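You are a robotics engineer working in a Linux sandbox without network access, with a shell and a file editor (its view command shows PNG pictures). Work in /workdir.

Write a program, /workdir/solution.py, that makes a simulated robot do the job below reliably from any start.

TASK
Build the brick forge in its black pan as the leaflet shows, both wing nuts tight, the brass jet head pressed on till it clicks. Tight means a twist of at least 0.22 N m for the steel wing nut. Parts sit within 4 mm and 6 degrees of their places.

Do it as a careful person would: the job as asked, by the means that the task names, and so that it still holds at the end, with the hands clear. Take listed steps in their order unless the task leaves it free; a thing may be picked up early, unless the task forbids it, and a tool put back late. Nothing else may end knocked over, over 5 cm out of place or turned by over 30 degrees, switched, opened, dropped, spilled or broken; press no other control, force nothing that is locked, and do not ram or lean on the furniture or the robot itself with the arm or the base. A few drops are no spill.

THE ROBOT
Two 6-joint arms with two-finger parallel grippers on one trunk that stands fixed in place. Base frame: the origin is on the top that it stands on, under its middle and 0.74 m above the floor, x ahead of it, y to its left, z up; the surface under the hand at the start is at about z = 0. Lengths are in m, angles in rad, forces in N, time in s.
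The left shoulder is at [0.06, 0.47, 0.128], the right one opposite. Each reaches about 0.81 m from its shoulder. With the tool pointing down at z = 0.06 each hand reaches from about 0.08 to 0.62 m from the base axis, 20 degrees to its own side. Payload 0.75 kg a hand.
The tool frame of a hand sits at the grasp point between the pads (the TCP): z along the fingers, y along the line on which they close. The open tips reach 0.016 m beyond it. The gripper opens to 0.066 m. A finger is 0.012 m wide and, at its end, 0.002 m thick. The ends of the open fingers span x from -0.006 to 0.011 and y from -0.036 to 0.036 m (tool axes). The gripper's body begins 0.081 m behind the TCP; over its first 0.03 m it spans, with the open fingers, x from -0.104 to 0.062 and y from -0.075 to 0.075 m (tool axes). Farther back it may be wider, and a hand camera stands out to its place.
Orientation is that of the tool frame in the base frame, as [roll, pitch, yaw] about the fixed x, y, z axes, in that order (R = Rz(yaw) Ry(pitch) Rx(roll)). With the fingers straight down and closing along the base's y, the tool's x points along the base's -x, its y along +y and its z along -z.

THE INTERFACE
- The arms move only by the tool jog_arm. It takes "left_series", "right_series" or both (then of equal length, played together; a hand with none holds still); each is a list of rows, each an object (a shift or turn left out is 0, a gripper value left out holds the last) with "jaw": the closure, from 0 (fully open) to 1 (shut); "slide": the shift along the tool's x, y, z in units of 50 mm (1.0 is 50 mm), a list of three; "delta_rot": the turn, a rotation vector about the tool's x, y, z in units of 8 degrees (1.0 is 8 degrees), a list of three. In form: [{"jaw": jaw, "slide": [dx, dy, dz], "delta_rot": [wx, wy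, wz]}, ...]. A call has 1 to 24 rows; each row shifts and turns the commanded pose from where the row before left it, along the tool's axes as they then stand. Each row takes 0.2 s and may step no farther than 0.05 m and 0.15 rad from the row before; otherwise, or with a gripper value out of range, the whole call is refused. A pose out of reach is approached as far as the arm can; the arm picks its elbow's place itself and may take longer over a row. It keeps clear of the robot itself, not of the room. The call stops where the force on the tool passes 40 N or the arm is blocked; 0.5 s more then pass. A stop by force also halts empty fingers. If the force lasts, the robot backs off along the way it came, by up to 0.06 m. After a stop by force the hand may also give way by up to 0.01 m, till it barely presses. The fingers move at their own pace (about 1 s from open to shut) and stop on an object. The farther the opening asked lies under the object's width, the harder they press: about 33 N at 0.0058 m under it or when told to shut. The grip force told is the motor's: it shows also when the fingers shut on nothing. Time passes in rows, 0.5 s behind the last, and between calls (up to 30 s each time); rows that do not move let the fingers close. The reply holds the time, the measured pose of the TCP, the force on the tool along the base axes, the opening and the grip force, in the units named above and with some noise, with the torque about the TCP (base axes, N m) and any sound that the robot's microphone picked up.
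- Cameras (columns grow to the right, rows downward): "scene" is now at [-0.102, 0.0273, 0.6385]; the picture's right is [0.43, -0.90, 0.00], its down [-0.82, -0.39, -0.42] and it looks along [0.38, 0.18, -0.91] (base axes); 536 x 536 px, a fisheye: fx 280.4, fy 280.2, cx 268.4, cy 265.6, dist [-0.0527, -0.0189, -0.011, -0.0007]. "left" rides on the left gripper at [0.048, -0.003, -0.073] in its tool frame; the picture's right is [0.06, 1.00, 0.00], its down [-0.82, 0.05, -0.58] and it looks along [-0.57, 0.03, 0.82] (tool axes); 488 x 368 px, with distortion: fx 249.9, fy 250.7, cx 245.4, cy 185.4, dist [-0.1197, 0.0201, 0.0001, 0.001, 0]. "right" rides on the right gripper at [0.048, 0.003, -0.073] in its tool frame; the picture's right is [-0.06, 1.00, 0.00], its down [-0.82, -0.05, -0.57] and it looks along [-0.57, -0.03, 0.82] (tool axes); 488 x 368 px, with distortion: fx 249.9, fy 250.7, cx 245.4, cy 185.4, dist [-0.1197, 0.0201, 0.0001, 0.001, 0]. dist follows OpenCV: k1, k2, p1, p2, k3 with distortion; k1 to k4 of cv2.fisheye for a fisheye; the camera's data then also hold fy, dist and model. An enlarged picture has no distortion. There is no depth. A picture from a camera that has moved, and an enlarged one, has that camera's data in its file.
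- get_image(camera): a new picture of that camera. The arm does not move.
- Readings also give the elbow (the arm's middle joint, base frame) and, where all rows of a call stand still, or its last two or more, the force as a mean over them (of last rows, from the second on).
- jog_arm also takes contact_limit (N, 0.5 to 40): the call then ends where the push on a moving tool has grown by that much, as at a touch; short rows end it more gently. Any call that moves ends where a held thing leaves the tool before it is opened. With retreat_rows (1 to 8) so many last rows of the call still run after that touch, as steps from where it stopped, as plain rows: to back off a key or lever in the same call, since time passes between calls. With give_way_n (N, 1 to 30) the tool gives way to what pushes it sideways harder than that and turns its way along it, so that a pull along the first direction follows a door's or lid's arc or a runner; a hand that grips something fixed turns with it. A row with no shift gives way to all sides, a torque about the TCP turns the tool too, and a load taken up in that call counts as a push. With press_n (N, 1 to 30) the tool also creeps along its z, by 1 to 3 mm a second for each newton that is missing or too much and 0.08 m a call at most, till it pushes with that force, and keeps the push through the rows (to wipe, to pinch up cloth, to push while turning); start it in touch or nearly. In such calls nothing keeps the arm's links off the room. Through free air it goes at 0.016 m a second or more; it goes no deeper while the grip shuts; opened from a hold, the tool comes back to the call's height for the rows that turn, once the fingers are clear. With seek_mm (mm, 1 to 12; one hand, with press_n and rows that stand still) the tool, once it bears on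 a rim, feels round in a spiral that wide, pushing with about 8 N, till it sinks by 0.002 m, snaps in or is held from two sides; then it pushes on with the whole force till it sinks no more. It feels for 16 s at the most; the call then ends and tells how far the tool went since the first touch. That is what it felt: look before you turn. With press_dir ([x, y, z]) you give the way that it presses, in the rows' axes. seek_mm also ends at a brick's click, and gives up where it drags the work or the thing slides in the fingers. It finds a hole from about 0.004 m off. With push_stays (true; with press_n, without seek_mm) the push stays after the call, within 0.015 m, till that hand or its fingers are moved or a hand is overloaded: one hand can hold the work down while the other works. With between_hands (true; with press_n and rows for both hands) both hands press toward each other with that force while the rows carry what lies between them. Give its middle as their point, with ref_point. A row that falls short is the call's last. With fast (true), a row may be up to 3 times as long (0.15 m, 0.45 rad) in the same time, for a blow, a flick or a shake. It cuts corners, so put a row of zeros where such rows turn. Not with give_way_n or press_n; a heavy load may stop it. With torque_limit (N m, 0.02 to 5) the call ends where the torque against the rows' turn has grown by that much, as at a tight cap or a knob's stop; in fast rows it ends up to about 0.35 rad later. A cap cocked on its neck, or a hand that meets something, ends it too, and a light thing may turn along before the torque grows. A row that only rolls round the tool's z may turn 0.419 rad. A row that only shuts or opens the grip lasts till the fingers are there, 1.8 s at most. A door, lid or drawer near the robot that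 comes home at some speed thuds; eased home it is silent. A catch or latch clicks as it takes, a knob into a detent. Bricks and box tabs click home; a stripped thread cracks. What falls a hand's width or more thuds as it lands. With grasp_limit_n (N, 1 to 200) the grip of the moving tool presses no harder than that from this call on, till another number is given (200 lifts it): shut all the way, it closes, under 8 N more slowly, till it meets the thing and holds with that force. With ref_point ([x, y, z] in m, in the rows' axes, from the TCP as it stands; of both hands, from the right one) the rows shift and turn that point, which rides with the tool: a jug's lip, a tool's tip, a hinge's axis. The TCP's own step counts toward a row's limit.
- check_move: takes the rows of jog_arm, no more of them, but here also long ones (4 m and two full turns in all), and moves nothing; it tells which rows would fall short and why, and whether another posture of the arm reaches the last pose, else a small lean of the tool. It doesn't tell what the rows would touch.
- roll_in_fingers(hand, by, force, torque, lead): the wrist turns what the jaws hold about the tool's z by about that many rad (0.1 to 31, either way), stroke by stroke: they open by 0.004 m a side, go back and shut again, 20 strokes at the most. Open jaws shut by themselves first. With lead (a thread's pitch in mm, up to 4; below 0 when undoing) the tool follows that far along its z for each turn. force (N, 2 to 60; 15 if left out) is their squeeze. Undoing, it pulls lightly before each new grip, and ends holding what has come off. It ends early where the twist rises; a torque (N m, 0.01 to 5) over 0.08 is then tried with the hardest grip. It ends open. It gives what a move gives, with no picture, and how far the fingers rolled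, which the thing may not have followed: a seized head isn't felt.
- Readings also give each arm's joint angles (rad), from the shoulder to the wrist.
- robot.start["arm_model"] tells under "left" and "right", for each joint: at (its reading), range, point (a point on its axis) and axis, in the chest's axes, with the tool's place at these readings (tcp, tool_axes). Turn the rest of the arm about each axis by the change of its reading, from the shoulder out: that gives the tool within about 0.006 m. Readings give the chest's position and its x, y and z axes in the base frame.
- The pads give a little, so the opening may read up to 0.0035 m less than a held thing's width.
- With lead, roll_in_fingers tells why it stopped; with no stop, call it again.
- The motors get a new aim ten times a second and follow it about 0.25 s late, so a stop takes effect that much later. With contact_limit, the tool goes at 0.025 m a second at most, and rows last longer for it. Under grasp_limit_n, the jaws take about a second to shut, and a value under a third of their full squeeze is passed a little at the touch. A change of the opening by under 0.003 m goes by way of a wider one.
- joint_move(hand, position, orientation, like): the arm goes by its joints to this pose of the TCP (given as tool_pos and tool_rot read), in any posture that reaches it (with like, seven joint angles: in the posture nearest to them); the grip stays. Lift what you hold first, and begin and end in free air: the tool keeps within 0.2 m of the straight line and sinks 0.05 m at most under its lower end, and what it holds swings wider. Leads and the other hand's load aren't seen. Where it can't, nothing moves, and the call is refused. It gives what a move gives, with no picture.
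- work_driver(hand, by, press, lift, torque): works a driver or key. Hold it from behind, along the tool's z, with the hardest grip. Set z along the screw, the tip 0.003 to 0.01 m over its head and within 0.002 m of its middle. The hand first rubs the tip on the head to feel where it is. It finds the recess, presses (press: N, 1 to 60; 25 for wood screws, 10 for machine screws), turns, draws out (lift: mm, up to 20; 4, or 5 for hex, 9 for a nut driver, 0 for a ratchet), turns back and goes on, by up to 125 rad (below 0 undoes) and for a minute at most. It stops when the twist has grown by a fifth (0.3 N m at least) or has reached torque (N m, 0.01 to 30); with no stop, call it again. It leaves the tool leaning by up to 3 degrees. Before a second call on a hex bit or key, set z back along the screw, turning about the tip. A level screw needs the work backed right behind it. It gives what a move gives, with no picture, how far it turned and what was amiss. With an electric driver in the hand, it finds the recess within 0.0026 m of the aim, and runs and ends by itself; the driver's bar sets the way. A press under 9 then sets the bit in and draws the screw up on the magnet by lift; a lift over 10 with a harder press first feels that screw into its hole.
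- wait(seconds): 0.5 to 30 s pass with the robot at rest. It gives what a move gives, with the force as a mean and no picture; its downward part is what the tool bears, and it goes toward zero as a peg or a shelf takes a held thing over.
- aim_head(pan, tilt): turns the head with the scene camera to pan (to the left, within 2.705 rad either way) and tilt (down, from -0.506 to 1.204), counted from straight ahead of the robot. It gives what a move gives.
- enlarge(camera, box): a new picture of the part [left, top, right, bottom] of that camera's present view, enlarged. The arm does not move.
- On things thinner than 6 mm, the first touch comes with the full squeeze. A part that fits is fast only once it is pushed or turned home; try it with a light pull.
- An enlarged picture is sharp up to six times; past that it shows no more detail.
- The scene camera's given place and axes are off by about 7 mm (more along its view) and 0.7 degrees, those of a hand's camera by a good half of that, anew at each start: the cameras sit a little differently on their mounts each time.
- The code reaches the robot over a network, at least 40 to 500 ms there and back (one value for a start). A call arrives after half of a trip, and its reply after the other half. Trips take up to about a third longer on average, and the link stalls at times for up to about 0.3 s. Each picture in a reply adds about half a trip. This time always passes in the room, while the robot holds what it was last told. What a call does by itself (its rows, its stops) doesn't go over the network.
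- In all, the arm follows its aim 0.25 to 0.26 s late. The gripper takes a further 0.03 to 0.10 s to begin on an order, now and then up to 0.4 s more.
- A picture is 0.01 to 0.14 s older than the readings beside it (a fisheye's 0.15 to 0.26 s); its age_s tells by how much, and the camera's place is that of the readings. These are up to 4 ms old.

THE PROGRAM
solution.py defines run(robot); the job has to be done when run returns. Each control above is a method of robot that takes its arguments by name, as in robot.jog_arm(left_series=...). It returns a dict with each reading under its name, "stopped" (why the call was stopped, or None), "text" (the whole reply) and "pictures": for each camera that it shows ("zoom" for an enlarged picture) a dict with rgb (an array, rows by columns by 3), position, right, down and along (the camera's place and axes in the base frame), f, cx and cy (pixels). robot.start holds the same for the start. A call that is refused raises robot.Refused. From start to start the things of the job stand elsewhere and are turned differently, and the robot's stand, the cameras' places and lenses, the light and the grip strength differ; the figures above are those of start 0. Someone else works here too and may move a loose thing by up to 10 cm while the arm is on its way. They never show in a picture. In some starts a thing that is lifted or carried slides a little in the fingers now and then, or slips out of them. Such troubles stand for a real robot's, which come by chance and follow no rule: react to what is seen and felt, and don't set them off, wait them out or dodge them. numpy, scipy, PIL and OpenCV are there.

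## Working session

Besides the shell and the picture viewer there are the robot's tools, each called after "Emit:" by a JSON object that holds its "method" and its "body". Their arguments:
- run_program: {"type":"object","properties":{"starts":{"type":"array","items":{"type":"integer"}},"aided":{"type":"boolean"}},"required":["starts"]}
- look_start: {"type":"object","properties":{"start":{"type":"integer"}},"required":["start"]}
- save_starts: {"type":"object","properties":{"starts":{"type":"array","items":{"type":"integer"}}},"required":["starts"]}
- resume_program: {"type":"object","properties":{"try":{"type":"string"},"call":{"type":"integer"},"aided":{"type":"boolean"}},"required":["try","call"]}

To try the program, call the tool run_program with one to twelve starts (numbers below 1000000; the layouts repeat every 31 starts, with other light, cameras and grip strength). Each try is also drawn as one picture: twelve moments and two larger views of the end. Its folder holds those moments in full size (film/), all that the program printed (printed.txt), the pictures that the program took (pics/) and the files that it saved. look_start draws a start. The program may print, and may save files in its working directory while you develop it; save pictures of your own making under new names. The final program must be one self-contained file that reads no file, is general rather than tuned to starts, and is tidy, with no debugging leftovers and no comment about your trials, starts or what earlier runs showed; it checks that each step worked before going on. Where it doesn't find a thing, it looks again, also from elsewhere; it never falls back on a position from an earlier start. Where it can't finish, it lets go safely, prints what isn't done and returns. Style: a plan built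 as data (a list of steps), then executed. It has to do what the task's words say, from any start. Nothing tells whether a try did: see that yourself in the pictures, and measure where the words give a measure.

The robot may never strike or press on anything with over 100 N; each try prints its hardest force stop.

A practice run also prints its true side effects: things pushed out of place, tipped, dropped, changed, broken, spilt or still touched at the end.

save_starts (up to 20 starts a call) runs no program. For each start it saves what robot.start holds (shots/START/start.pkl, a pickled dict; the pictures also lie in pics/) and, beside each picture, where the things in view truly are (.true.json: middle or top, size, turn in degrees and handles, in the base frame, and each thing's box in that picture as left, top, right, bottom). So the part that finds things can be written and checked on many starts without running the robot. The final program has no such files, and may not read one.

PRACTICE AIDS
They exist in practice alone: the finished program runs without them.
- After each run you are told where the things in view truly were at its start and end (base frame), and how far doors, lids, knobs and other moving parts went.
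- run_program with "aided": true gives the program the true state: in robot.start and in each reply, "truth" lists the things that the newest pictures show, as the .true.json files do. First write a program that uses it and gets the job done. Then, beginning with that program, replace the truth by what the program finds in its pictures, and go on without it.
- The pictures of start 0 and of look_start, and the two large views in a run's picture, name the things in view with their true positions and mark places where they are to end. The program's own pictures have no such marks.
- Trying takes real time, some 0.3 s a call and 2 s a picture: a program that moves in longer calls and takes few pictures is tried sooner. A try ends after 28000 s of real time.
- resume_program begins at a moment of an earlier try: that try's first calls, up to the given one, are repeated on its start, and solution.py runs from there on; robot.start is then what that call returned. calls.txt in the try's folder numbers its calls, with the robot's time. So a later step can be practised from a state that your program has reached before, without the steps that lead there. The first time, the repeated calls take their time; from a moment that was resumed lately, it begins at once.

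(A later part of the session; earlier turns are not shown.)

View /workdir/runs/051_start323/film.png

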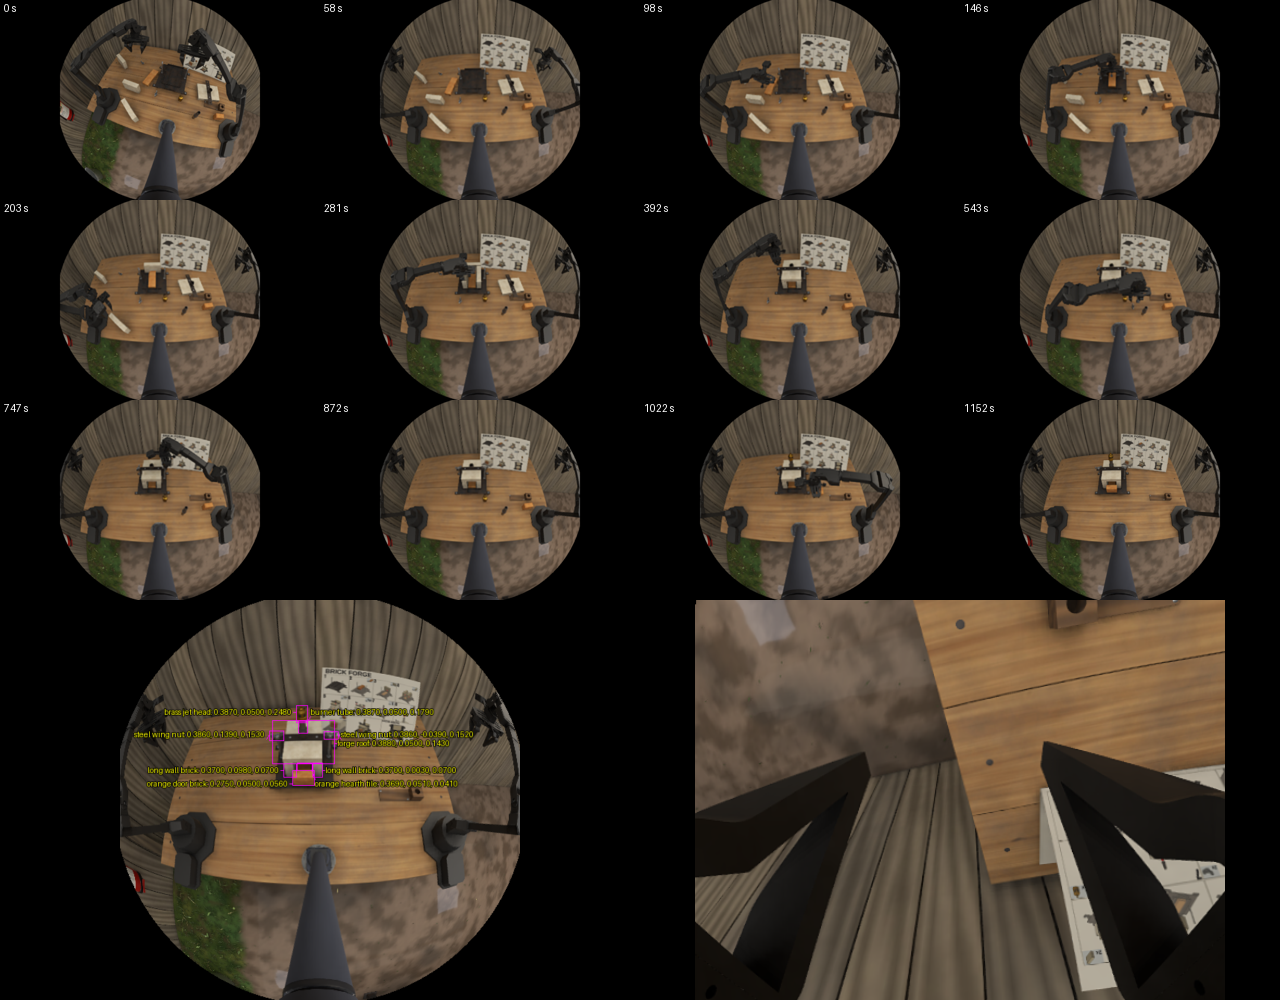

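```bash
cd /workdir/dev && cat ps.py | head -30; python ps.py 051_start328 440 441 455 483 508 514 525 529 542 546 558 562; cat ../runs/051_start328/calls.txt | sed -n '385,470p' | awk '{printf "%s %s %s; ", $1,$2,$4}'
```

```text
import sys,glob,cv2
sys.path.insert(0,'/workdir/dev')
import numpy as np
run=sys.argv[1]; sel=sys.argv[2:]
d=min(glob.glob('/workdir/runs/%s*'%run),key=len)
fs=sorted(glob.glob(d+'/pics/*.png'),key=lambda f:int(f.split('/')[-1].split('_')[0]))
num=lambda f:int(f.split('/')[-1].split('_')[0])
if ':' in sel[0]:
    a,b=sel[0].split(':'); fs=[f for f in fs if int(a or 0)<=num(f)<=int(b or 9999)]
else: fs=[f for f in fs if str(num(f)) in sel]
cols=min(len(fs),2 if len(fs)<=4 else 3 if len(fs)<=9 else 4 if len(fs)<=16 else 6)
w=1680//cols; h=int(w*.8)
rows=(len(fs)+cols-1)//cols
S=np.zeros((rows*h,cols*w,3),np.uint8)
for i,f in enumerate(fs):
    im=cv2.imread(f); s=min(w/im.shape[1],h/im.shape[0]); im=cv2.resize(im,None,fx=s,fy=s,interpolation=cv2.INTER_AREA)[:h,:w]
    cv2.putText(im,str(num(f)),(4,18),0,.6,(0,255,255),2)
    S[i//cols*h:i//cols*h+im.shape[0],i%cols*w:i%cols*w+im.shape[1]]=im
cv2.imwrite('/tmp/a.png',S); print(len(fs))
12
385 698.7 wait; 386 700.6 jog_arm; 387 701.1 enlarge; 388 701.9 enlarge; 389 704.0 jog_arm; 390 705.4 joint_move; 391 711.2 jog_arm; 392 713.0 jog_arm; 393 714.3 jog_arm; 394 715.7 jog_arm; 395 716.2 enlarge; 396 717.0 enlarge; 397 719.1 jog_arm; 398 721.5 jog_arm; 399 727.3 jog_arm; 400 728.7 jog_arm; 401 730.1 jog_arm; 402 731.9 jog_arm; 403 734.5 jog_arm; 404 735.7 jog_arm; 405 736.9 jog_arm; 406 738.9 jog_arm; 407 742.4 jog_arm; 408 744.2 jog_arm; 409 744.8 enlarge; 410 748.6 jog_arm; 411 749.9 jog_arm; 412 751.2 jog_arm; 413 753.3 jog_arm; 414 756.7 jog_arm; 415 758.5 jog_arm; 416 761.1 jog_arm; 417 762.4 jog_arm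; 418 763.6 jog_arm; 419 764.8 jog_arm; 420 766.9 jog_arm; 421 770.3 jog_arm; 422 772.1 jog_arm; 423 774.7 jog_arm; 424 776.1 jog_arm; 425 777.3 jog_arm; 426 778.6 jog_arm; 427 780.8 jog_arm; 428 784.2 jog_arm; 429 786.1 jog_arm; 430 788.8 jog_arm; 431 789.9 jog_arm; 432 791.1 jog_arm; 433 793.1 jog_arm; 434 797.0 jog_arm; 435 798.8 jog_arm; 436 799.3 enlarge; 437 802.9 jog_arm; 438 804.2 jog_arm; 439 805.4 jog_arm; 440 807.4 jog_arm; 441 810.9 jog_arm; 442 812.6 jog_arm; 443 815.3 jog_arm; 444 816.6 jog_arm; 445 817.8 jog_arm; 446 819.8 jog_arm; 447 823.7 jog_arm; 448 826.0 jog_arm; 449 828.7 jog_arm; 450 830.0 jog_arm; 451 832.2 jog_arm; 452 836.0 jog_arm; 453 837.9 jog_arm; 454 840.5 jog_arm; 455 841.8 jog_arm; 456 843.1 jog_arm; 457 845.1 jog_arm; 458 848.6 jog_arm; 459 850.4 jog_arm; 460 851.0 enlarge; 461 854.7 jog_arm; 462 856.7 jog_arm; 463 862.5 jog_arm; 464 864.3 jog_arm; 465 864.9 enlarge; 466 868.5 jog_arm; 467 869.8 jog_arm; 468 871.0 jog_arm; 469 873.2 jog_arm; 470 874.7 wait; 
```

View /tmp/a.png

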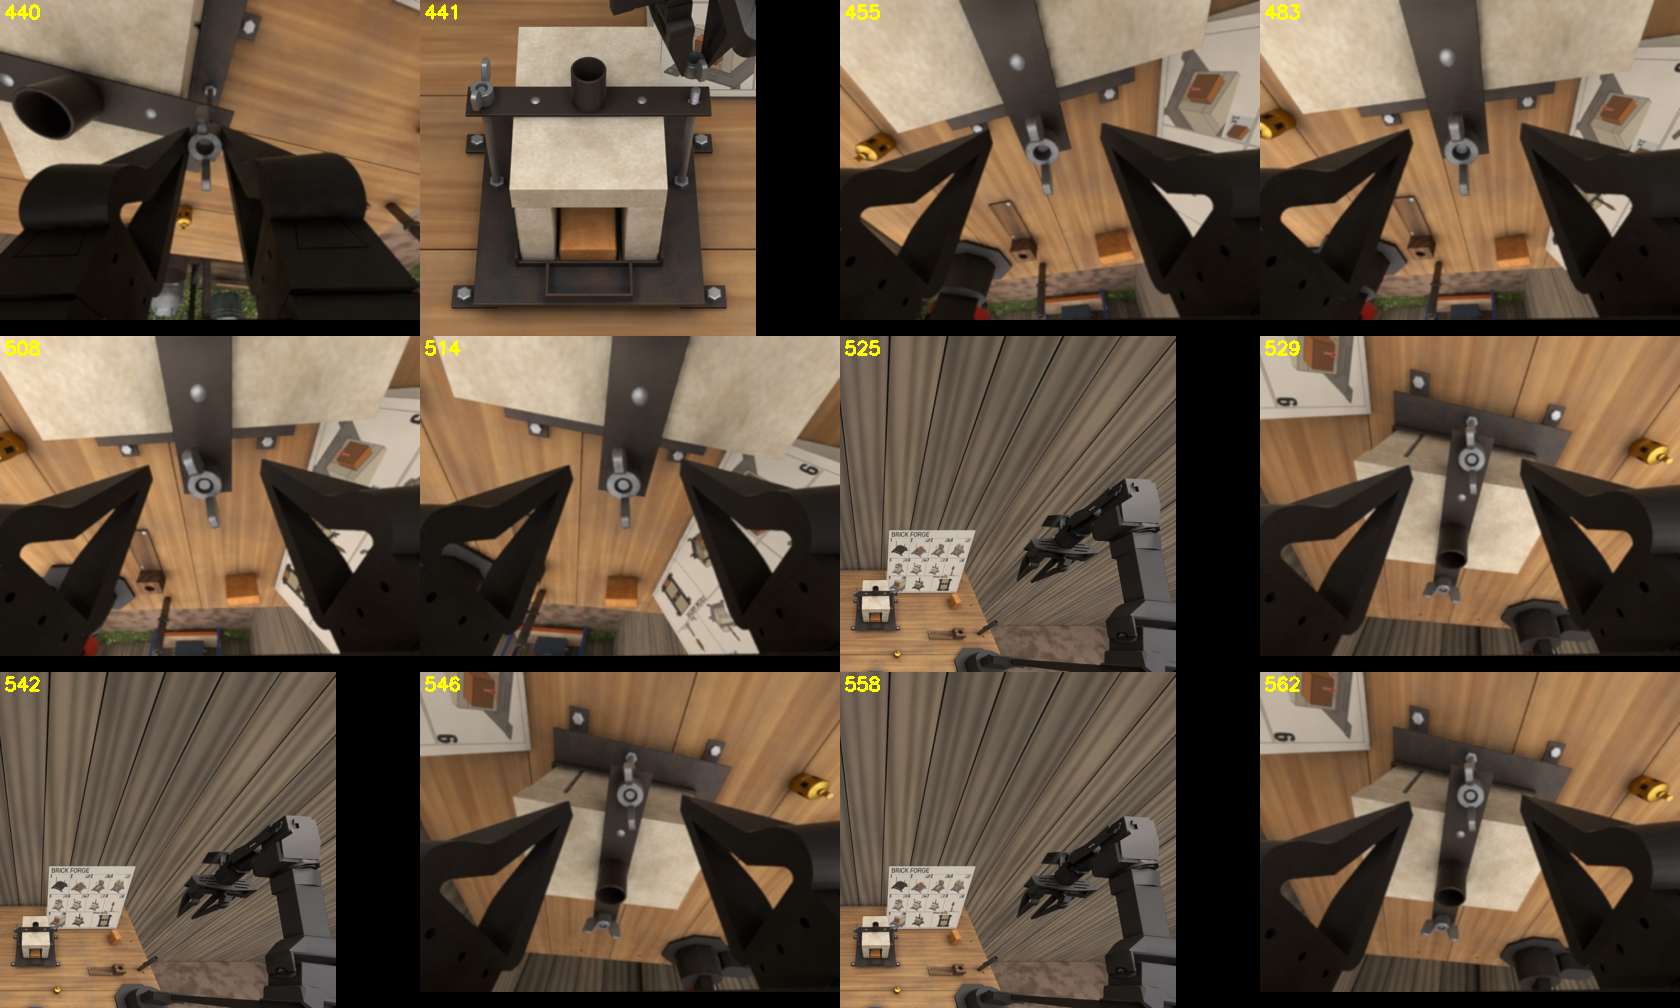

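```bash
cd /workdir && cat src/p7*.py
```

```text
# ---------------------------------------------------------------- looking

HOVER = 0.06
AROUND = np.array([X, Y, Z, -X, -Y, -Z])
PARKED = {side: tool_pose(p + (0.22, 0.04 * np.sign(p[1]), 0.19), np.sign(p[1]) * 0.18) for side, p in SHOULDERS.items()}
# Where a hand searches from: its distance from the shoulder, and its bearing, yaw and lean toward the middle (degrees).
LOOKOUTS = [[(0.52, 28, 85, 20)], [(0.25, 0, 0, 0), (0.44, 10, 70, 0), (0.44, 40, 20, 0), (0.3, 70, 100, 0), (0.2, 40, 160, 0)]]
SIGHTED = spread(np.array([5, 5, 0.2]), np.array([0.1, 0.1, 6]))
NUDGED = spread(np.array([3, 3, 0.2]), np.array([0.1, 0.1, 3]))
FALLEN, PROPPED = spread(2.5, 2.5), spread(3, 7)
SLIDE = spread(np.array([4, 0.2, 4]), np.array([0.7, 5, 1.0]))
YAWS = {kind: np.arange(*degrees) * DEG for kind, degrees in dict(
    brick=(0, 180, 7.5), fallen=(0, 360, 10), tube=(0, 1), jet=(0, 1), pan=(-30, 31, 5), leaflet=(-30, 31, 3)).items()}


class Eyes:
    """Keeps the belief about the world up to date."""

    def __init__(self, robot):
        self.robot, self.world = robot, World(robot)
        self.arms, self.lens = self.world.arms, robot.start['pictures']['scene']
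        self.frames = {side: (0, 0, *np.shape(robot.start['pictures'][side]['rgb'])[1::-1]) for side in self.arms}
        self.placed, self.begun = [], False

    def loose(self):
        return [name for name in self.world.poses if name not in self.placed and name not in self.world.holder]

    def missing(self):
        return [name for name in PARTS if name not in self.world.poses]

    def scene_view(self, points, least=90):
        """An enlarged picture of the scene camera that holds these points."""
        lens, Q = self.lens, apply(inv(self.world.at('scene')), points)
        angle = np.arctan2(np.hypot(Q[:, 0], Q[:, 1]), Q[:, 2])
        radius = lens['f'] * angle * np.polyval(np.r_[lens['dist'][::-1], 1], angle ** 2)
        pixels = unit(Q[:, :2]) * radius[:, None] + (lens['cx'], lens['cy'])
        middle, half = (pixels.max(0) + pixels.min(0)) / 2, max(np.ptp(pixels, axis=0).max() + 12, least) / 2
        return self.world.picture('scene', np.r_[middle - half, middle + half])

    def table_views(self):
        return [self.scene_view(np.array(list(itertools.product(xs, ys, (0, 0.09)))))
                for xs in ((0.27, 0.68), (-0.04, 0.3)) for ys in ((0.14, 0.59), (-0.25, 0.25), (-0.59, -0.14))]

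    def hand_view(self, side):
        return self.world.picture(side, self.frames[side])

    def outline(self, names):
        return np.vstack([apply(self.world.at(name), solid.edges[0]) for name in names for solid in SHAPES[PARTS[name]]])

    def study(self, view, names):
        """Measures the named parts in a view; returns the fits of those that show."""
        fits = {name: self.world.measure(view, name) for name in names}
        return {name: fit for name, fit in fits.items() if fit}

    def weigh(self, name, views):
        """Measures a part in the views, in the order that suits them all best.  Above zero: it is there."""
        before, results = self.world.belief(), []
        for order in itertools.permutations(views):
            self.world.believe(before)
            fits = [fit for view in order for fit in self.study(view, [name]).values()]
            results.append((sum(fit.count * (fit.share - 0.5) for fit in fits), self.world.belief()))
            if all(fit.share > 0.7 for fit in fits):
                break
        score, belief = max(results, key=lambda row: row[0])
        self.world.believe(belief)
        return score

    def look(self, side, name, also=()):
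        """Looks at a part with this hand's camera and the scene camera.  Tells whether it is where expected."""
        views = [self.hand_view(side), self.scene_view(self.outline([name, *also]))]
        for view in views:
            self.study(view, [other for other in self.placed if other != name])
        return self.weigh(name, views) > 0

    def seek(self, side, name, near):
        """Searches for a part near a point."""
        self.world.forget(name)
        self.find([name], [self.hand_view(side), self.scene_view(near + 0.12 * AROUND)])

    def see_lying(self, side, name):
        """Tells apart, from nearby, the ways of lying that look alike from afar."""
        world, kind, was = self.world, PARTS[name], self.world.at(name)
        views, under = [self.hand_view(side), self.scene_view(self.outline([name]))], ground(kind, was)
        under, before, found = inv(world.at('pan')) @ planar(*under[:2, 3], heading(under), under[2, 3]), world.belief(), []
        for rest, yaw in itertools.product(RESTS[kind][1:], (0, np.pi)):
            world.believe(before)
            world.seat(name, 'pan', under @ turn(Z, yaw) @ rest, FALLEN + level(SIGHTED, rest) / 2)
            same = not yaw and rest is RESTS[kind][attitude(kind, was)]
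            near, far = (getattr(world.measure(view, name), 'share', 0) for view in views)
            found.append((near + far + 0.04 * same if near > 0.6 else 0, world.belief()))
        score, belief = max(found, key=lambda row: row[0])
        world.believe(belief if score else before)

    def expect(self, side, name):
        """Looks at a loose part.  If it is not there, it is sought nearby."""
        if not self.look(side, name):
            self.seek(side, name, self.world.at(name)[:3, 3])
            raise Trouble(f'the {name} is not where it should be')

    def vacated(self, names):
        """Those of the named things in whose place the scene camera sees the bare table."""
        if not names:
            return []
        clues = Clues(self.scene_view(self.outline(names)), self.world.scene('scene', names))
        gone = [name for name in names if clues.vacant(self.world.at(name), PARTS[name])]
        return gone if len(names) == 1 else [name for name in gone if self.vacated([name])]

    def candidates(self, kind, sources):
        """Yields poses at which the colours suggest a thing of this kind, whether it lies askew there, and the source.

        Once the job has begun, a part may also have fallen against or onto other things.
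        """
        upset = self.begun and kind in ASKEW
        grounds = [[(self.world.at('pan'), HOLDER[:1])] if 'pan' in self.world.poses else []] + [self.world.part_solids()[1:]] * upset
        terrains = [Terrain(ground, 0) for ground in grounds]
        for number, rest in enumerate(RESTS[kind] + (ASKEW[kind] if upset else [])):
            yaws = YAWS['fallen'] if number else YAWS.get(kind, YAWS['brick'])
            for heaped, terrain in enumerate(terrains):
                found = [(*sighting, clues) for clues in sources for sighting in clues.sightings(kind, rest, terrain, yaws)]
                found = [row for row in found if not heaped or row[1][2, 3] > rest[2, 3] + 0.007]
                for _, T, clues in sorted(found, key=lambda row: -row[0])[:8]:
                    yield T, heaped or number >= len(RESTS[kind]), clues

    def judge(self, name, T, doubt, clues, sources):
        """How well a thing near T suits the source clues (nearly 2 for a clear sighting), and its pose as seen there."""
        self.world.put(name, T, doubt)
        fit = self.world.measure(clues.view, name, need=np.inf)
        self.world.forget(name)
        if not fit or fit.share < 0.5:
            return 0, T
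        seen = T @ twist(fit.motion)
        against = min([other.support(seen, PARTS[name]) for other in sources if other.view.camera != clues.view.camera] + [0])
        return fit.share + clues.support(seen, PARTS[name]) + against, seen

    def sight(self, name, sources, least):
        """Takes the best sighting of a thing that no missing look-alike suits better.  Tells whether there is one."""
        world, kind, best = self.world, PARTS[name], None
        rivals = [other for other in self.missing() if {PARTS[other], kind} == {'wall', 'back'}][:1]
        for T, askew, clues in self.candidates(kind, sources):
            doubt = level(SIGHTED, T) + askew * PROPPED
            score, seen = self.judge(name, T, doubt, clues, sources)
            if not askew:
                seen = planar(*seen[:2, 3], heading(seen @ inv(T)), T[2, 3]) @ pose(T[:3, :3])
            if score - 0.1 * askew > least and all(self.judge(other, seen @ shift(x), doubt, clues, sources)[0] < score
                                                   for other in rivals for x in (-0.012, 0.012)):
                least, best = score - 0.1 * askew, (seen, doubt, clues.view)
            if least > 1.8:
                break
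        if best:
            world.put(name, *best[:2])
            world.measure(best[2], name)
            for clues in sources:
                clues.view.T = world.at(clues.view.camera)
                clues.add(world.at(name), SHAPES[kind])
        return bool(best)

    def find(self, names, views, least=1.28):
        """Searches the views for things whose place is not known.  What is found may make others easier to see."""
        for view in views:
            view.T = self.world.at(view.camera)
        sources = [Clues(view, self.world.scene(view.camera)) for view in views] if names else []
        queue, unseen = list(names), []
        while queue:
            name = queue.pop(0)
            if self.sight(name, sources, 1.0 if name == 'leaflet' else least):
                queue, unseen = queue + unseen, []
            else:
                unseen.append(name)


# ---------------------------------------------------------------- moving

class Mover(Eyes):
    """Moves the hands, with what they hold, by the belief about the world."""

    def obstacles(self, but=()):
        return self.world.part_solids(but) + ([(self.world.at('pan'), SHED)] if 'pan' in self.world.poses else [])

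    def held(self, side):
        return [name for name, holder in self.world.holder.items() if holder == side]

    def carried_points(self, side):
        return np.vstack([finger_points(self.arms[side].opening), PALM_SKIN]
                         + [apply(self.world.poses[name], SKINS[PARTS[name]]) for name in self.held(side)])

    def follow(self, side, Ts, free=True):
        """Leads the tool through the poses Ts.  Where the robot's guard bars the way, the hand goes back as it came."""
        arm = self.arms[side]
        qs = np.vstack([arm.q, self.world.joints(side, Ts)])
        stopped = arm.follow(qs[1:], free)
        if stopped == SHORT and free:
            arm.follow(qs[np.abs(qs - arm.q).max(1).argmin()::-1])
        if stopped:
            raise Trouble(f'the {side} arm was {stopped}')

    def move(self, side, goal, step, free=True):
        self.follow(side, line(self.world.tool(side), eased(side, goal), step), free)

    def travel(self, side, goal):
        """Takes the hand, and what it holds, over and around everything to the tool pose goal."""
        arm = self.arms[side]
        arm.sync()
        if not within_reach(side, self.world.tool(side)):
            arm.follow([arm.q.clip(LIMITS[0] + 0.08, LIMITS[1] - 0.08)])
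        held, start = self.held(side), self.world.tool(side)
        obstacles = self.obstacles(held) + self.world.hand_solids(OTHER[side])
        for room in MARGINS:
            found = list(routes(side, start, eased(side, goal), self.carried_points(side), Terrain(obstacles, 0.8 * room), room,
                                cruise=0.15 if room > 0.02 and not held else 0))
            if found:
                break
        else:
            raise Trouble(f'no way for the {side} hand')
        up, across, down = found[-1]
        stride = 1 if held else int(room / 0.01)
        for leg in (up, across[::-stride][::-1], down):
            if np.abs(leg[-1] - self.world.tool(side)).max() > 0.004 or len(leg) > 2:
                self.follow(side, leg)
                arm.sync()

    def park(self, side):
        if np.linalg.norm(self.world.tool(side)[:3, 3] - PARKED[side][:3, 3]) > 0.06:
            self.travel(side, PARKED[side])

    def foot(self, side):
        """Points in the tool's frame that matter most when the hand goes down: the held part's foot, or the fingertips."""
        for name in self.held(side):
            x, y, _ = SHAPES[PARTS[name]][0].half
            return apply(self.world.poses[name], [(a * x, b * y, 0) for a in (-0.8, 0.8) for b in (-0.8, 0.8)])
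        return np.array([(x, y, 0.01) for x in (-0.02, 0.02) for y in (-0.02, 0.02)])

    def miss(self, side, goal):
        """How far the foot is from its place at the tool pose goal; height counts less."""
        foot = self.foot(side)
        return np.linalg.norm((apply(goal, foot) - apply(self.world.tool(side), foot)) * (1, 1, 0.3), axis=1).max()

    def nudge(self, side, goal, free=True):
        """A short move of the foot toward goal with the least travel of the joints, sparing the sticky shoulder."""
        arm, T, frames = self.arms[side], self.world.tool(side), self.world.links(side)[0]
        here, there = apply(T, self.foot(side)), apply(goal, self.foot(side))
        weights = np.r_[np.tile((0.5, 0.5, 0.3), 4), np.full(3, 0.06)]
        A = weights[:, None] * np.vstack([screws(frames, p)[:3] for p in here] + [screws(frames, 0 * Z)[3:]])
        b = weights * np.r_[(there - here).ravel(), rotvec(goal[:3, :3] @ T[:3, :3].T)]
        damping = np.full(6, 0.02 ** 2)
        change = np.linalg.solve(A.T @ A + np.diag(damping), A.T @ b)
        if -0.3 * DEG < change[1] * arm.way[1] < 0 or change[1] < 0 and arm.overloaded():
            damping[1] = 1e3
            change = np.linalg.solve(A.T @ A + np.diag(damping), A.T @ b)
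        rows = int(np.abs(there - here).max() / 0.003) + 1
        stopped = arm.follow(np.linspace(arm.q, arm.q + change, rows + 1)[1:], free)
        if stopped:
            raise Trouble(f'the {side} arm was {stopped}')

    def bring(self, side, goal, tolerance, tries=8):
        """Moves the tool straight to goal and corrects it until the foot is there."""
        goal = eased(side, goal)
        if np.abs(goal - self.world.tool(side)).max() > 0.012:
            self.move(side, goal, 0.01)
        for _ in range(tries):
            if self.miss(side, goal) < tolerance:
                return
            self.nudge(side, goal)

    def look_from(self, side, p, yaw, lean=0.0):
        """A picture of the hand's camera from high over the table, or None where the hand cannot get there."""
        self.park(OTHER[side])
        goal = tool_pose(p, yaw, lean)
        if not within_reach(side, goal) or clearance(goal[None], self.carried_points(side), self.obstacles())[0] < 0.025:
            return None
        self.travel(side, goal)
        return self.hand_view(side)

    def calibrate(self, side):
        """Learns the errors of an arm and its camera from looks at the pan."""
        centre = self.world.at('pan')[:3, 3]
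        bearing = np.arctan2(*(centre - SHOULDERS[side])[1::-1])
        for swing, lean in ((-70, 0), (0, 15), (70, 0)):
            yaw = bearing + swing * DEG
< truncated lines 279-531 >
...[fallen and self.detour(name, onward, righting=True) or self.detour(name, onward)])
        return cheapest(tasks + [self.aside(other) for other in self.loose() if other != name and PARTS[other] in KINDS
                                 and np.isfinite(self.access(name, source, self.obstacles([name, other])))])

    def fetch(self, step):
        """Picks up a part for the step.  First it may be dragged, set down elsewhere or righted, or a neighbour be moved."""
        for rounds in range(7):
            names = [name for name in self.loose() if PARTS[name] == step.kind]
            direct = cheapest(self.choose(step, name, self.world.at(name)) for name in names)
            if direct and (rounds or direct.cost < 1.6):
                return self.pick(direct)
            task = cheapest([direct] + [self.preliminary(step, name) for name in names])
            if not task:
                break
            if task is direct:
                return self.pick(direct)
            if isinstance(task, Drag):
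                self.drag(task)
            else:
                self.set_down(self.pick(task))
        raise Trouble(f'no {step.kind} can be reached' if names else f'no {step.kind} is in sight')

    def unsteadiness(self, name, T):
        """The doubt about a part that was last seen at T: it may lie askew unless it rests on the bare table."""
        kind = PARTS[name]
        under, propped = ground(kind, T), clearance(T[None], SKINS[kind], [(self.world.at('pan'), HOLDER)])[0] < 0.005
        return PROPPED if propped or under[2, 3] > 0.005 or tilt(under) > 3 * DEG else FALLEN if attitude(kind, T) else NUDGED

    def reach_for(self, task):
        """Brings the open fingers around a part, by sight."""
        world, name, side = self.world, task.name, task.side
        planned = world.at(name) @ task.tool
        self.park(OTHER[side])
        self.arms[side].grip(task.opening)
        self.travel(side, planned @ shift(z=-HOVER))
        world.loosen(name, self.unsteadiness(name, world.at(name)))
        self.expect(side, name)
        if attitude(PARTS[name], world.at(name)) and name != 'door':
            self.see_lying(side, name)
        if np.abs(apply(planned, PALM_SKIN) - apply(world.at(name) @ task.tool, PALM_SKIN)).max() > 0.025:
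            raise Trouble(f'the {name} lies otherwise than it seemed from afar')
        for other in self.vacated([other for other in self.loose() if other != name]):
            raise Trouble(f'the {other} has been moved')
        for back, tolerance in ((0.035, 0.0015), (0, 0.001)):
            self.bring(side, world.at(name) @ task.tool @ shift(z=-back), tolerance)
            fit = self.study(self.hand_view(side), [name]).get(name)
            if not fit or fit.share < 0.55:
                self.expect(side, name)

    def drag(self, task):
        name, side, arm = task.name, task.side, self.arms[task.side]
        self.reach_for(task)
        path = self.world.at(name) @ task.path
        self.world.forget(name)
        arm.grip(0)
        self.follow(side, eased(side, path), free=False)
        arm.unload()
        arm.grip(OPEN)
        self.move(side, self.world.tool(side) @ shift(z=-HOVER), 0.008)
        self.seek(side, name, path[-1, :3, 3])

    def pick(self, task):
        self.tried.append(task)
        self.widths[task.name] = task.grip.width
        self.reach_for(task)
        self.close_on(task)
        self.slide_out(task)
        self.arms[task.side].load = KINDS[PARTS[task.name]].mass
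        self.move(task.side, shift(z=0.015) @ self.world.tool(task.side), 0.005)
        self.check_hold(task)
        return task

    def slide_out(self, task):
        """Draws a gripped part along the table until nothing is over it."""
        for beyond in (0.004, 0.01, 0.016, 0.022):
            source, tool = self.world.at(task.name), self.world.tool(task.side)
            way = (self.drawn_out(task.name, source) - source)[:3, 3]
            if not way.any():
                return
            for T in line(tool, pose(p=way + beyond * unit(way)) @ tool, 0.0035):
                self.follow(task.side, eased(task.side, T[None]), free=False)
                self.keep_pulling(task)
            self.check_hold(task)
        raise Trouble(f'the {task.name} does not come out from under the pan')

    def keep_pulling(self, task):
        """Pulls no harder at a part that is wedged, but steadily, until it has given way a little."""
        for _ in range(12):
            if np.linalg.norm(self.arms[task.side].force) < WEDGED:
                return
            self.arms[task.side].rest(10)
        raise Trouble(f'the {task.name} is wedged under the pan')

    def close_on(self, task):
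        world, name, arm = self.world, task.name, self.arms[task.side]
        arm.grip(0)
        arm.rest()
        if not self.grips(name, task.side):
            world.forget(name)
            raise Trouble(f'the fingers did not close on the {name}')
        world.hand_over(name, task.side)
        pads = inv(task.grip.rest) @ shift(z=task.grip.height - PAD)
        world.poses[name] = world.poses[name] @ pads @ turn(X, task.grip.roll) @ inv(pads)
        world.loosen(name, spread(1.2, 1 + 10 * abs(task.grip.roll)))

    def grips(self, name, side):
        return -0.005 < self.arms[side].opening - self.widths[name] < 0.003

    def check_hold(self, task, also=(), pushed=False):
        """Measures anew how the part sits between the pads.  A round one may have spun and, if pushed, tipped sideways."""
        name, unchanged, A = task.name, self.world.belief(), adjoint(inv(self.world.poses[task.name]))
        play = spread(0, 3 * Z) + pushed * A @ spread(0, 3 * X) @ A.T
        for doubt in (A @ SLIDE @ A.T + play * KINDS[PARTS[name]].round, spread(0.3, 0.3)):
            self.world.loosen(name, doubt)
            if self.grips(name, task.side) and self.look(task.side, name, also):
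                return
            self.world.believe(unchanged)
        raise Trouble(f'the {name} does not sit in the hand as it did')

    def see_in_hand(self, name, side):
        """Finds out how a part sits between the pads if it has slid or swung far."""
        world, held = self.world, self.world.poses[name]
        views = [self.hand_view(side), self.scene_view(apply(world.tool(side), 0.1 * AROUND))]

        def score(T):
            world.poses[name] = T
            near, far = (world.measure(view, name, need=np.inf) for view in views)
            return sum(fit.count * (fit.share - 0.5) for fit in (near, far) if fit) - 20 * (not near)

        least, A = max(score(held), 0) + 10, adjoint(inv(held))
        world.loosen(name, A @ SLIDE @ A.T)
        Ts = [turn(Y, angle) @ pose(p=-slid * held[:3, 2]) @ held for angle in np.arange(-72, 73, 12) * DEG for slid in (0, 0.01)]
        scores = [score(T) for T in Ts]
        world.poses[name] = Ts[np.argmax(scores)] if max(scores) > least else held
        for view in views if max(scores) > least else ():
            self.study(view, [name])

    def tool_for(self, task, by=np.eye(4)):
        """The tool pose that has the held part at its place, moved by a motion in the frame of its base."""
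        return self.world.at(task.base) @ by @ task.place @ inv(self.world.poses[task.name])

    def offset(self, task):
        """The shift of the part's middle from its place, and the turn, in the axes of the place."""
        middle = shift(*SHAPES[PARTS[task.name]][0].middle)
        error = untwist(inv(self.world.at(task.base) @ task.place @ middle) @ self.world.at(task.name) @ middle)
        return error[:3], error[3:] * (1, 1, KINDS[PARTS[task.name]].symmetry == 2)

    def descend(self, task, aim, gently):
        """Lets the held part down and tells whether it gets to its place.  Gently, it stops where it bears on the first rim."""
        arm = self.arms[task.side]

        def sink(height):
            self.move(task.side, self.tool_for(task, shift(*aim, height)), 0.003, free=False)
            return 0 if arm.clicked else self.offset(task)[0][2]

        if not gently or sink(task.touch - 0.007) < task.touch - 0.0035:
            if sink(-0.002) < 0.0015:
                return True
            sink(-0.005)
        self.check_hold(task, ['pan'], pushed=self.offset(task)[0][2] > 0.005)
        return self.offset(task)[0][2] < 0.0025 or arm.clicked

    def lower(self, task):
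        """Carries the held part over its place, lines it up and lets it down until it bears or clicks.

        A part that lands on a rim is lined up again where it stands, and after that with other aims.
        """
        side = task.side
        self.travel(side, self.tool_for(task, task.lead))
        self.check_hold(task, ['pan'])
        self.bring(side, self.tool_for(task, task.lead), 0.002)
        self.arms[side].clicked = False
        for aim in AIMS:
            height = task.touch + 0.004
            self.bring(side, self.tool_for(task, shift(z=height + 0.006)), 0.001)
            if not self.look(side, task.name, ['pan']):
                self.check_hold(task, ['pan'])
            for gently in (True, False):
                self.bring(side, self.tool_for(task, shift(*aim, height)), 0.0006)
                if self.descend(task, aim, gently):
                    return
                points, error = SKINS[PARTS[task.name]], inv(self.world.at(task.base) @ task.place) @ self.world.at(task.name)
                height = min((apply(error, points) - points)[:, 2].max(), task.touch + 0.001)
            if tilt(task.tool @ self.world.poses[task.name]) > SWUNG:
                break
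        self.move(side, self.tool_for(task, shift(z=task.touch + 0.01)), 0.005)
        raise Trouble(f'the {task.name} does not go down into its place')

    def let_go(self, name, side, opening):
        self.world.hand_over(name, None)
        self.arms[side].unload()
        self.arms[side].grip(opening)

    def release(self, name, side):
        self.let_go(name, side, self.widths[name] + 0.008)
        self.arms[side].rest()
        self.world.loosen(name, spread(2, 2))
        self.move(side, self.world.tool(side) @ shift(z=-0.05), 0.008)

    def set_down(self, task):
        """Puts a held part on a spot of the table."""
        self.travel(task.side, self.tool_for(task, task.lead))
        self.check_hold(task)
        self.bring(task.side, self.tool_for(task, shift(z=0.005)), 0.002)
        self.move(task.side, self.tool_for(task, shift(z=-0.003)), 0.002, free=False)
        self.release(task.name, task.side)
        self.world.seat(task.name, task.base, task.spot, self.unsteadiness(task.name, self.world.at(task.base) @ task.spot))
        self.expect(task.side, task.name)

    def sits(self, task):
        shifted, turned = self.offset(task)
        high_end = shifted[2] + abs(turned[1]) * SHAPES[PARTS[task.name]][0].half[0]
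        return np.linalg.norm(shifted[:2]) < 0.0037 and shifted[2] < 0.003 and high_end < 0.004 and np.linalg.norm(turned) < 5 * DEG

    def confirm(self, task):
        """Looks whether the part that was let go sits in its place."""
        if not self.look(task.side, task.name, ['pan']) or not self.sits(task):
            raise Trouble(f'the {task.name} is not seen in its place')

    def arrived(self, step):
        """The Task of the part last handled if the scene camera sees it in the step's place, or None."""
        world, task = self.world, self.tried[-1]
        if PARTS[task.name] != step.kind:
            return None
        goal, guesses = world.at(step.base) @ step.place, []
        if task.name in world.poses:
            if np.linalg.norm((world.at(task.name) - goal)[:3, 3]) > 0.04:
                return None
            guesses = [inv(world.at(step.base)) @ world.at(task.name)]
        view = self.scene_view(np.vstack([self.outline(['pan']), apply(goal, SKINS[step.kind])]))
        self.study(view, self.placed)
        before, found = world.belief(), []
        for guess in guesses + list(step.place @ turn(Z, np.arange(0, 360, 40 if step.kind == 'nut' else 180) * DEG)):
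            world.believe(before)
            world.seat(task.name, step.base, guess, PROPPED)
            found.append((getattr(world.measure(view, task.name), 'share', 0), world.belief()))
        share, belief = max(found, key=lambda row: row[0])
        world.believe(belief if share > 0.65 else before)
        if share > 0.65:
            yaw = heading(inv(goal) @ world.at(task.name))
            task = task._replace(base=step.base, place=step.place @ turn(Z, yaw if step.kind == 'nut' else yaw - wrap(yaw, np.pi)))
            return task if self.sits(task) and (step.kind != 'jet' or self.arms[task.side].clicked) else None
        return None

    def recover(self):
        """After a trouble: frees the hands safely and looks again."""
        for side, arm in self.arms.items():
            arm.rest()
            for name in self.held(side):
                if name in self.placed:
                    self.let_go(name, side, OPEN)
                elif self.grips(name, side):
                    self.put_away(name, side)
                else:
                    self.world.forget(name)
                    arm.load = 0
            if np.linalg.norm(self.world.tool(side)[:3, 3] - PARKED[side][:3, 3]) > 0.06:
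                arm.grip(min(arm.opening + 0.008, OPEN))
                back = eased(side, self.world.tool(side) @ shift(z=-0.04))
                if within_reach(side, back):
                    arm.follow(self.world.joints(side, line(self.world.tool(side), back, 0.008)))
        self.survey()

    def put_away(self, name, side):
        """Sets a held part down: straight down if it is just over the table, else on the nearest spot that suits the hand."""
        self.see_in_hand(name, side)
        kind, now, tool = PARTS[name], self.world.at(name), inv(self.world.poses[name])
        height = apply(now, SKINS[kind])[:, 2].min()
        goal = shift(z=-height) @ now @ tool
        if height > 0.02:
            rest, up = RESTS[kind][attitude(kind, now)], -tool[:3, 2]
            lean = unit(np.cross(up, rest[2, :3])) * np.arccos(min(up @ rest[2, :3], 1))
            for share, T, yaw in itertools.product(np.linspace(0, 1, 7), self.spots(name, rest, now[:3, 3], 80), (0, np.pi)):
                goal = pose(p=T[:3, 3] * (1, 1, 0)) @ turn(Z, yaw) @ lying(kind, pose(T[:3, :3] @ rot(share * lean))) @ tool
                costs = self.rate(side, np.array([goal, shift(z=0.02) @ goal]), self.widths[name] + 0.02, self.obstacles([name]))
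                if costs.max() + strain(side, backward(side, goal), KINDS[kind].mass) < 0.5:
                    break
            else:
                raise Trouble(f'no room for the {name}')
            self.travel(side, shift(z=0.02) @ goal)
            self.bring(side, shift(z=0.005) @ goal, 0.002)
        self.move(side, shift(z=-0.003) @ goal, 0.002, free=False)
        self.release(name, side)
        self.world.forget(name)
```

```bash
cd /workdir && cat src/p3*.py; cat dev/run_full.py
```

```text
# ---------------------------------------------------------------- arms

UPPER_ARM, FOREARM, HAND = np.array([0.06, 0, 0.3]), 0.3, 0.2
LIMITS = np.array([[-3.0, -1.7, 0.45, -1.8, 0.25, -2.98], [3.0, 1.15, 3.0, 1.8, 2.14, 2.98]])
JOINT_AXES = np.array([Z, Y, Y, Z, Y, Z])
LINKS = np.array([0 * Z, UPPER_ARM, 0 * Z, FOREARM * Z, 0 * Z, HAND * Z])
SHORT = 'short of reach'
STRENGTH = 10.8     # N m of weight that a shoulder can still raise; more it can only hold or let down


def forward(side, q):
    """Frames of the six joints and of the tool for joint angles q (one set or a stack)."""
    frames, T = [], pose(p=SHOULDERS[side])
    for axis, link, angle in zip(JOINT_AXES, LINKS, np.moveaxis(q, -1, 0)):
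        frames.append(T @ turn(axis, angle))
        T = frames[-1] @ pose(p=link)
    return frames + [T]


def backward(side, T):
    """Joint angles for tool poses; out of reach, the elbow comes out straight and so beyond LIMITS."""
    wrist = T[..., :3, 3] - HAND * T[..., :3, 2] - SHOULDERS[side]
    waist = np.arctan2(wrist[..., 1], wrist[..., 0])
    d, upper = np.linalg.norm(wrist, axis=-1), np.linalg.norm(UPPER_ARM)
    slope = np.arccos(wrist[..., 2] / d)
    shoulder = slope - np.arccos(np.clip((upper ** 2 + d ** 2 - FOREARM ** 2) / (2 * upper * d), -1, 1))
    forearm = slope + np.arccos(np.clip((FOREARM ** 2 + d ** 2 - upper ** 2) / (2 * FOREARM * d), -1, 1))
    shoulder = shoulder - np.arctan2(UPPER_ARM[0], UPPER_ARM[2])
    R = (inv(turn(Z, waist) @ turn(Y, forearm)) @ T)[..., :3, :3]
    return np.stack([waist, shoulder, forearm - shoulder, np.arctan2(R[..., 1, 2], R[..., 0, 2]),
                     np.arccos(np.clip(R[..., 2, 2], -1, 1)), np.arctan2(R[..., 2, 1], -R[..., 2, 0])], -1)


def screws(frames, about):
    """Shift of the point about, and turn, for a unit turn of each joint (one column each)."""
    axes = np.array([frame[:3, :3] @ axis for frame, axis in zip(frames, JOINT_AXES)])
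    return np.vstack([np.cross(axes, about - np.array(frames)[:6, :3, 3]).T, axes.T])


def gravity(side, q, load):
    """Torque of the weight about each joint (N m)."""
    f = forward(side, q)
    p = [frame[..., :3, 3] for frame in f]
    masses = ((1, 0.8, 0.35 * p[1] + 0.65 * p[2]), (2, 0.75, (p[2] + p[4]) / 2), (4, 0.75, 0.55 * p[4] + 0.45 * p[6]), (5, load, p[6]))
    return np.stack([sum((np.cross(at - p[j], -9.81 * mass * Z) * (f[j][..., :3, :3] @ JOINT_AXES[j])).sum(-1)
                         for link, mass, at in masses if link >= j) for j in range(6)], -1)


def strain(side, q, load):
    """Cost of holding a load at the joint angles q: it rises steeply near the shoulder's strength."""
    spare = STRENGTH - gravity(side, q, load)[..., 1]
    return 0.4 * np.maximum(0.8 - spare, 0) + 5 * np.maximum(0.2 - spare, 0)


class Arm:
    """Moves one arm by its joints, making up for their sag and for the dead band of their friction."""

    SAG = np.array([0, -0.16, -0.15, -0.65, -0.45, 0]) * DEG        # per N m
    BAND = np.array([0.14, 0.12, 0.12, 0.08, 0.2, 0.13]) * DEG
    BAND_PER_LOAD = np.array([0, 0.09, 0.065, 0, 0, 0]) * DEG       # per N m
    GRAIN = np.array([4, 4, 6, 12, 10, 18]) * 1e-4                  # smaller errors are lost in the readings
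    TRUST = np.array([8, 8, 8, 0.7, 0.7, 0.7])                      # in the tool's readings against the joints'
    SENSE = dict(left=np.array([-1, 1, 1, -1, 1, -1]), right=np.ones(6))

    def __init__(self, robot, side):
        self.robot, self.side, self.load, self.clicked = robot, side, 0.0, False
        self.read(robot.start)
        self.command, self.way, self.bias, self.synced = self.q.copy(), np.zeros(6), np.zeros(6), False

    def read(self, reply):
        def get(name):
            return np.array(reply[f'{self.side}_{name}'])

        q = get('joint angles')[[0, 1, 3, 4, 5, 6]] * self.SENSE[self.side]
        frames, told = forward(self.side, q), Rotation.from_euler('xyz', get('tool_rot')).as_matrix()
        miss = np.r_[get('tool_pos') - frames[-1][:3, 3], rotvec(told @ frames[-1][:3, :3].T)]
        J = screws(frames, get('tool_pos')) * self.TRUST[:, None]
        self.q = q + np.linalg.solve(J.T @ J + np.eye(6), J.T @ (self.TRUST * miss))
        self.opening, self.force, self.torque = float(get('opening')), get('contact_force'), get('torque')
        self.reply, self.clicked = reply, self.clicked or any(word in str(reply.get('heard')) for word in ('snap', 'click'))

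    def rest(self, seconds=0.5):
        self.read(self.robot.wait(seconds=seconds))

    def lag(self, q, way):
        """How far the command has to lie beyond q for joints that move the given way."""
        torque = gravity(self.side, q, self.load)
        return self.SAG * torque + way * (self.BAND + self.BAND_PER_LOAD * np.abs(torque))

    def rows(self, commands):
        Ts = forward(self.side, commands)[-1]
        return [dict(slide=(step[:3] / 0.05).tolist(), delta_rot=(step[3:] / (8 * DEG)).tolist())
                for step in map(untwist, inv(Ts[:-1]) @ Ts[1:])]

    def rows_to(self, commands):
        """The rows, 0.2 s each, that take the command through these joint angles."""
        rows = []
        for command in commands:
            ends = forward(self.side, np.array([self.command, command]))[-1]
            step = untwist(inv(ends[0]) @ ends[1])
            pieces = int(max(np.linalg.norm(step[:3]) / 0.044, np.linalg.norm(step[3:]) / 0.135)) + 1
            rows += self.rows(np.linspace(self.command, command, pieces + 1))
            self.command = command
        return rows

    def rows_to_hold(self):
        """Rows that take the command back to the middle of the dead band, so that shaking does not move the joints on."""
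        surplus, self.way = self.lag(self.q, self.way) - self.lag(self.q, 0), np.zeros(6)
        return self.rows_to([self.command - surplus]) if surplus.any() else []

    def jog(self, rows, **options):
        """Plays rows; returns why they stopped early, or None.  After a stop, the robot's command can only be guessed."""
        for first in range(0, len(rows), 24):
            try:
                self.read(self.robot.jog_arm(**{f'{self.side}_series': rows[first:first + 24]}, **options))
                stopped = self.reply['stopped'] or (SHORT if 'out of reach' in self.reply['text'] else None)
            except self.robot.Refused as refusal:
                stopped = f'refused ({refusal})'
            if stopped:
                self.command, self.way, self.bias, self.synced = self.q + self.lag(self.q, 0), np.zeros(6), np.zeros(6), False
                return stopped
        return None

    def barred(self, via, qs):
        """Whether the robot's guard of its own body would keep the arm from going by way of via through the joint angles qs."""
        via = np.r_[via[:5], qs[0, 5]]
        qs = np.vstack([np.linspace(self.q, via, 7)[1:], np.linspace(via, qs[0], 8)[1:-1], qs])
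        rows = self.rows(np.vstack([self.command, qs + self.lag(qs, 0)]))
        return 'meet the robot' in self.robot.check_move(**{f'{self.side}_series': rows})['text']

    def sync(self):
        """Makes the guessed command the robot's own.  The hand has to be in free air."""
        if not self.synced:
            self.command, self.bias, self.synced = self.q + self.lag(self.q, self.way), np.zeros(6), True
            T = forward(self.side, self.command)[-1]
            self.read(self.robot.joint_move(hand=self.side, position=T[:3, 3].tolist(),
                                            orientation=Rotation.from_matrix(T[:3, :3]).as_euler('xyz').tolist(),
                                            like=list(self.reply[f'{self.side}_joint angles'])))

    def roll(self, angle, step=0.4, **options):
        """Turns the last joint alone; above zero it tightens."""
        rows, count = self.rows_to_hold(), int(abs(angle) / step) + 1
        self.command = self.command + np.r_[np.zeros(5), angle]
        return self.jog(rows + [dict(delta_rot=[0, 0, float(angle / count / (8 * DEG))])] * count, **options)

    def follow(self, qs, free=True):
        """Leads the joints through qs.  In free air, what they then fall short by corrects the next move."""
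        start, aim, aims, ways = self.q, self.q, [], []
        for q in qs:
            moves = np.abs(q - aim) > self.GRAIN
            self.way, aim = np.where(moves, np.sign(q - aim), self.way), np.where(moves, q, aim)
            aims.append(aim)
            ways.append(self.way)
        lags = self.lag(np.array(aims), np.array(ways))
        biases = self.bias * np.exp(-np.abs(aims - start)[:, :5].max(1, keepdims=True) / 0.5)
        stopped = self.jog(self.rows_to(aims + lags + biases))
        if free and not stopped:
            self.bias = (biases[-1] + (0.8 if np.abs(aim - start).max() > 0.15 else 0.55) * (aim - self.q)).clip(-2 * DEG, 2 * DEG)
            self.bias[1] = max(self.bias[1], -0.5 * DEG if self.overloaded() else -1.2 * DEG)
            ends = forward(self.side, np.array([aim, self.q]))[-1][:, :3, 3]
            self.synced &= np.linalg.norm(ends[0] - ends[1]) < 0.011     # the robot's guard cuts rows short without a word
        return stopped

    def overloaded(self):
        return gravity(self.side, self.q, self.load)[1] > STRENGTH

    def unload(self):
        """Stops bearing or pressing on what the hand holds, so that the hand stays where it is when it opens."""
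        self.load, self.way = 0.0, np.zeros(6)
        self.jog(self.rows_to([self.q + self.lag(self.q, 0) + self.bias]))

    def grip(self, opening):
        self.jog(self.rows_to_hold() + [dict(jaw=float(np.clip(1 - opening / OPEN, 0, 1)))])


import sys; sys.path.insert(0,'/workdir/dev')
from harness import *
run=full()
```

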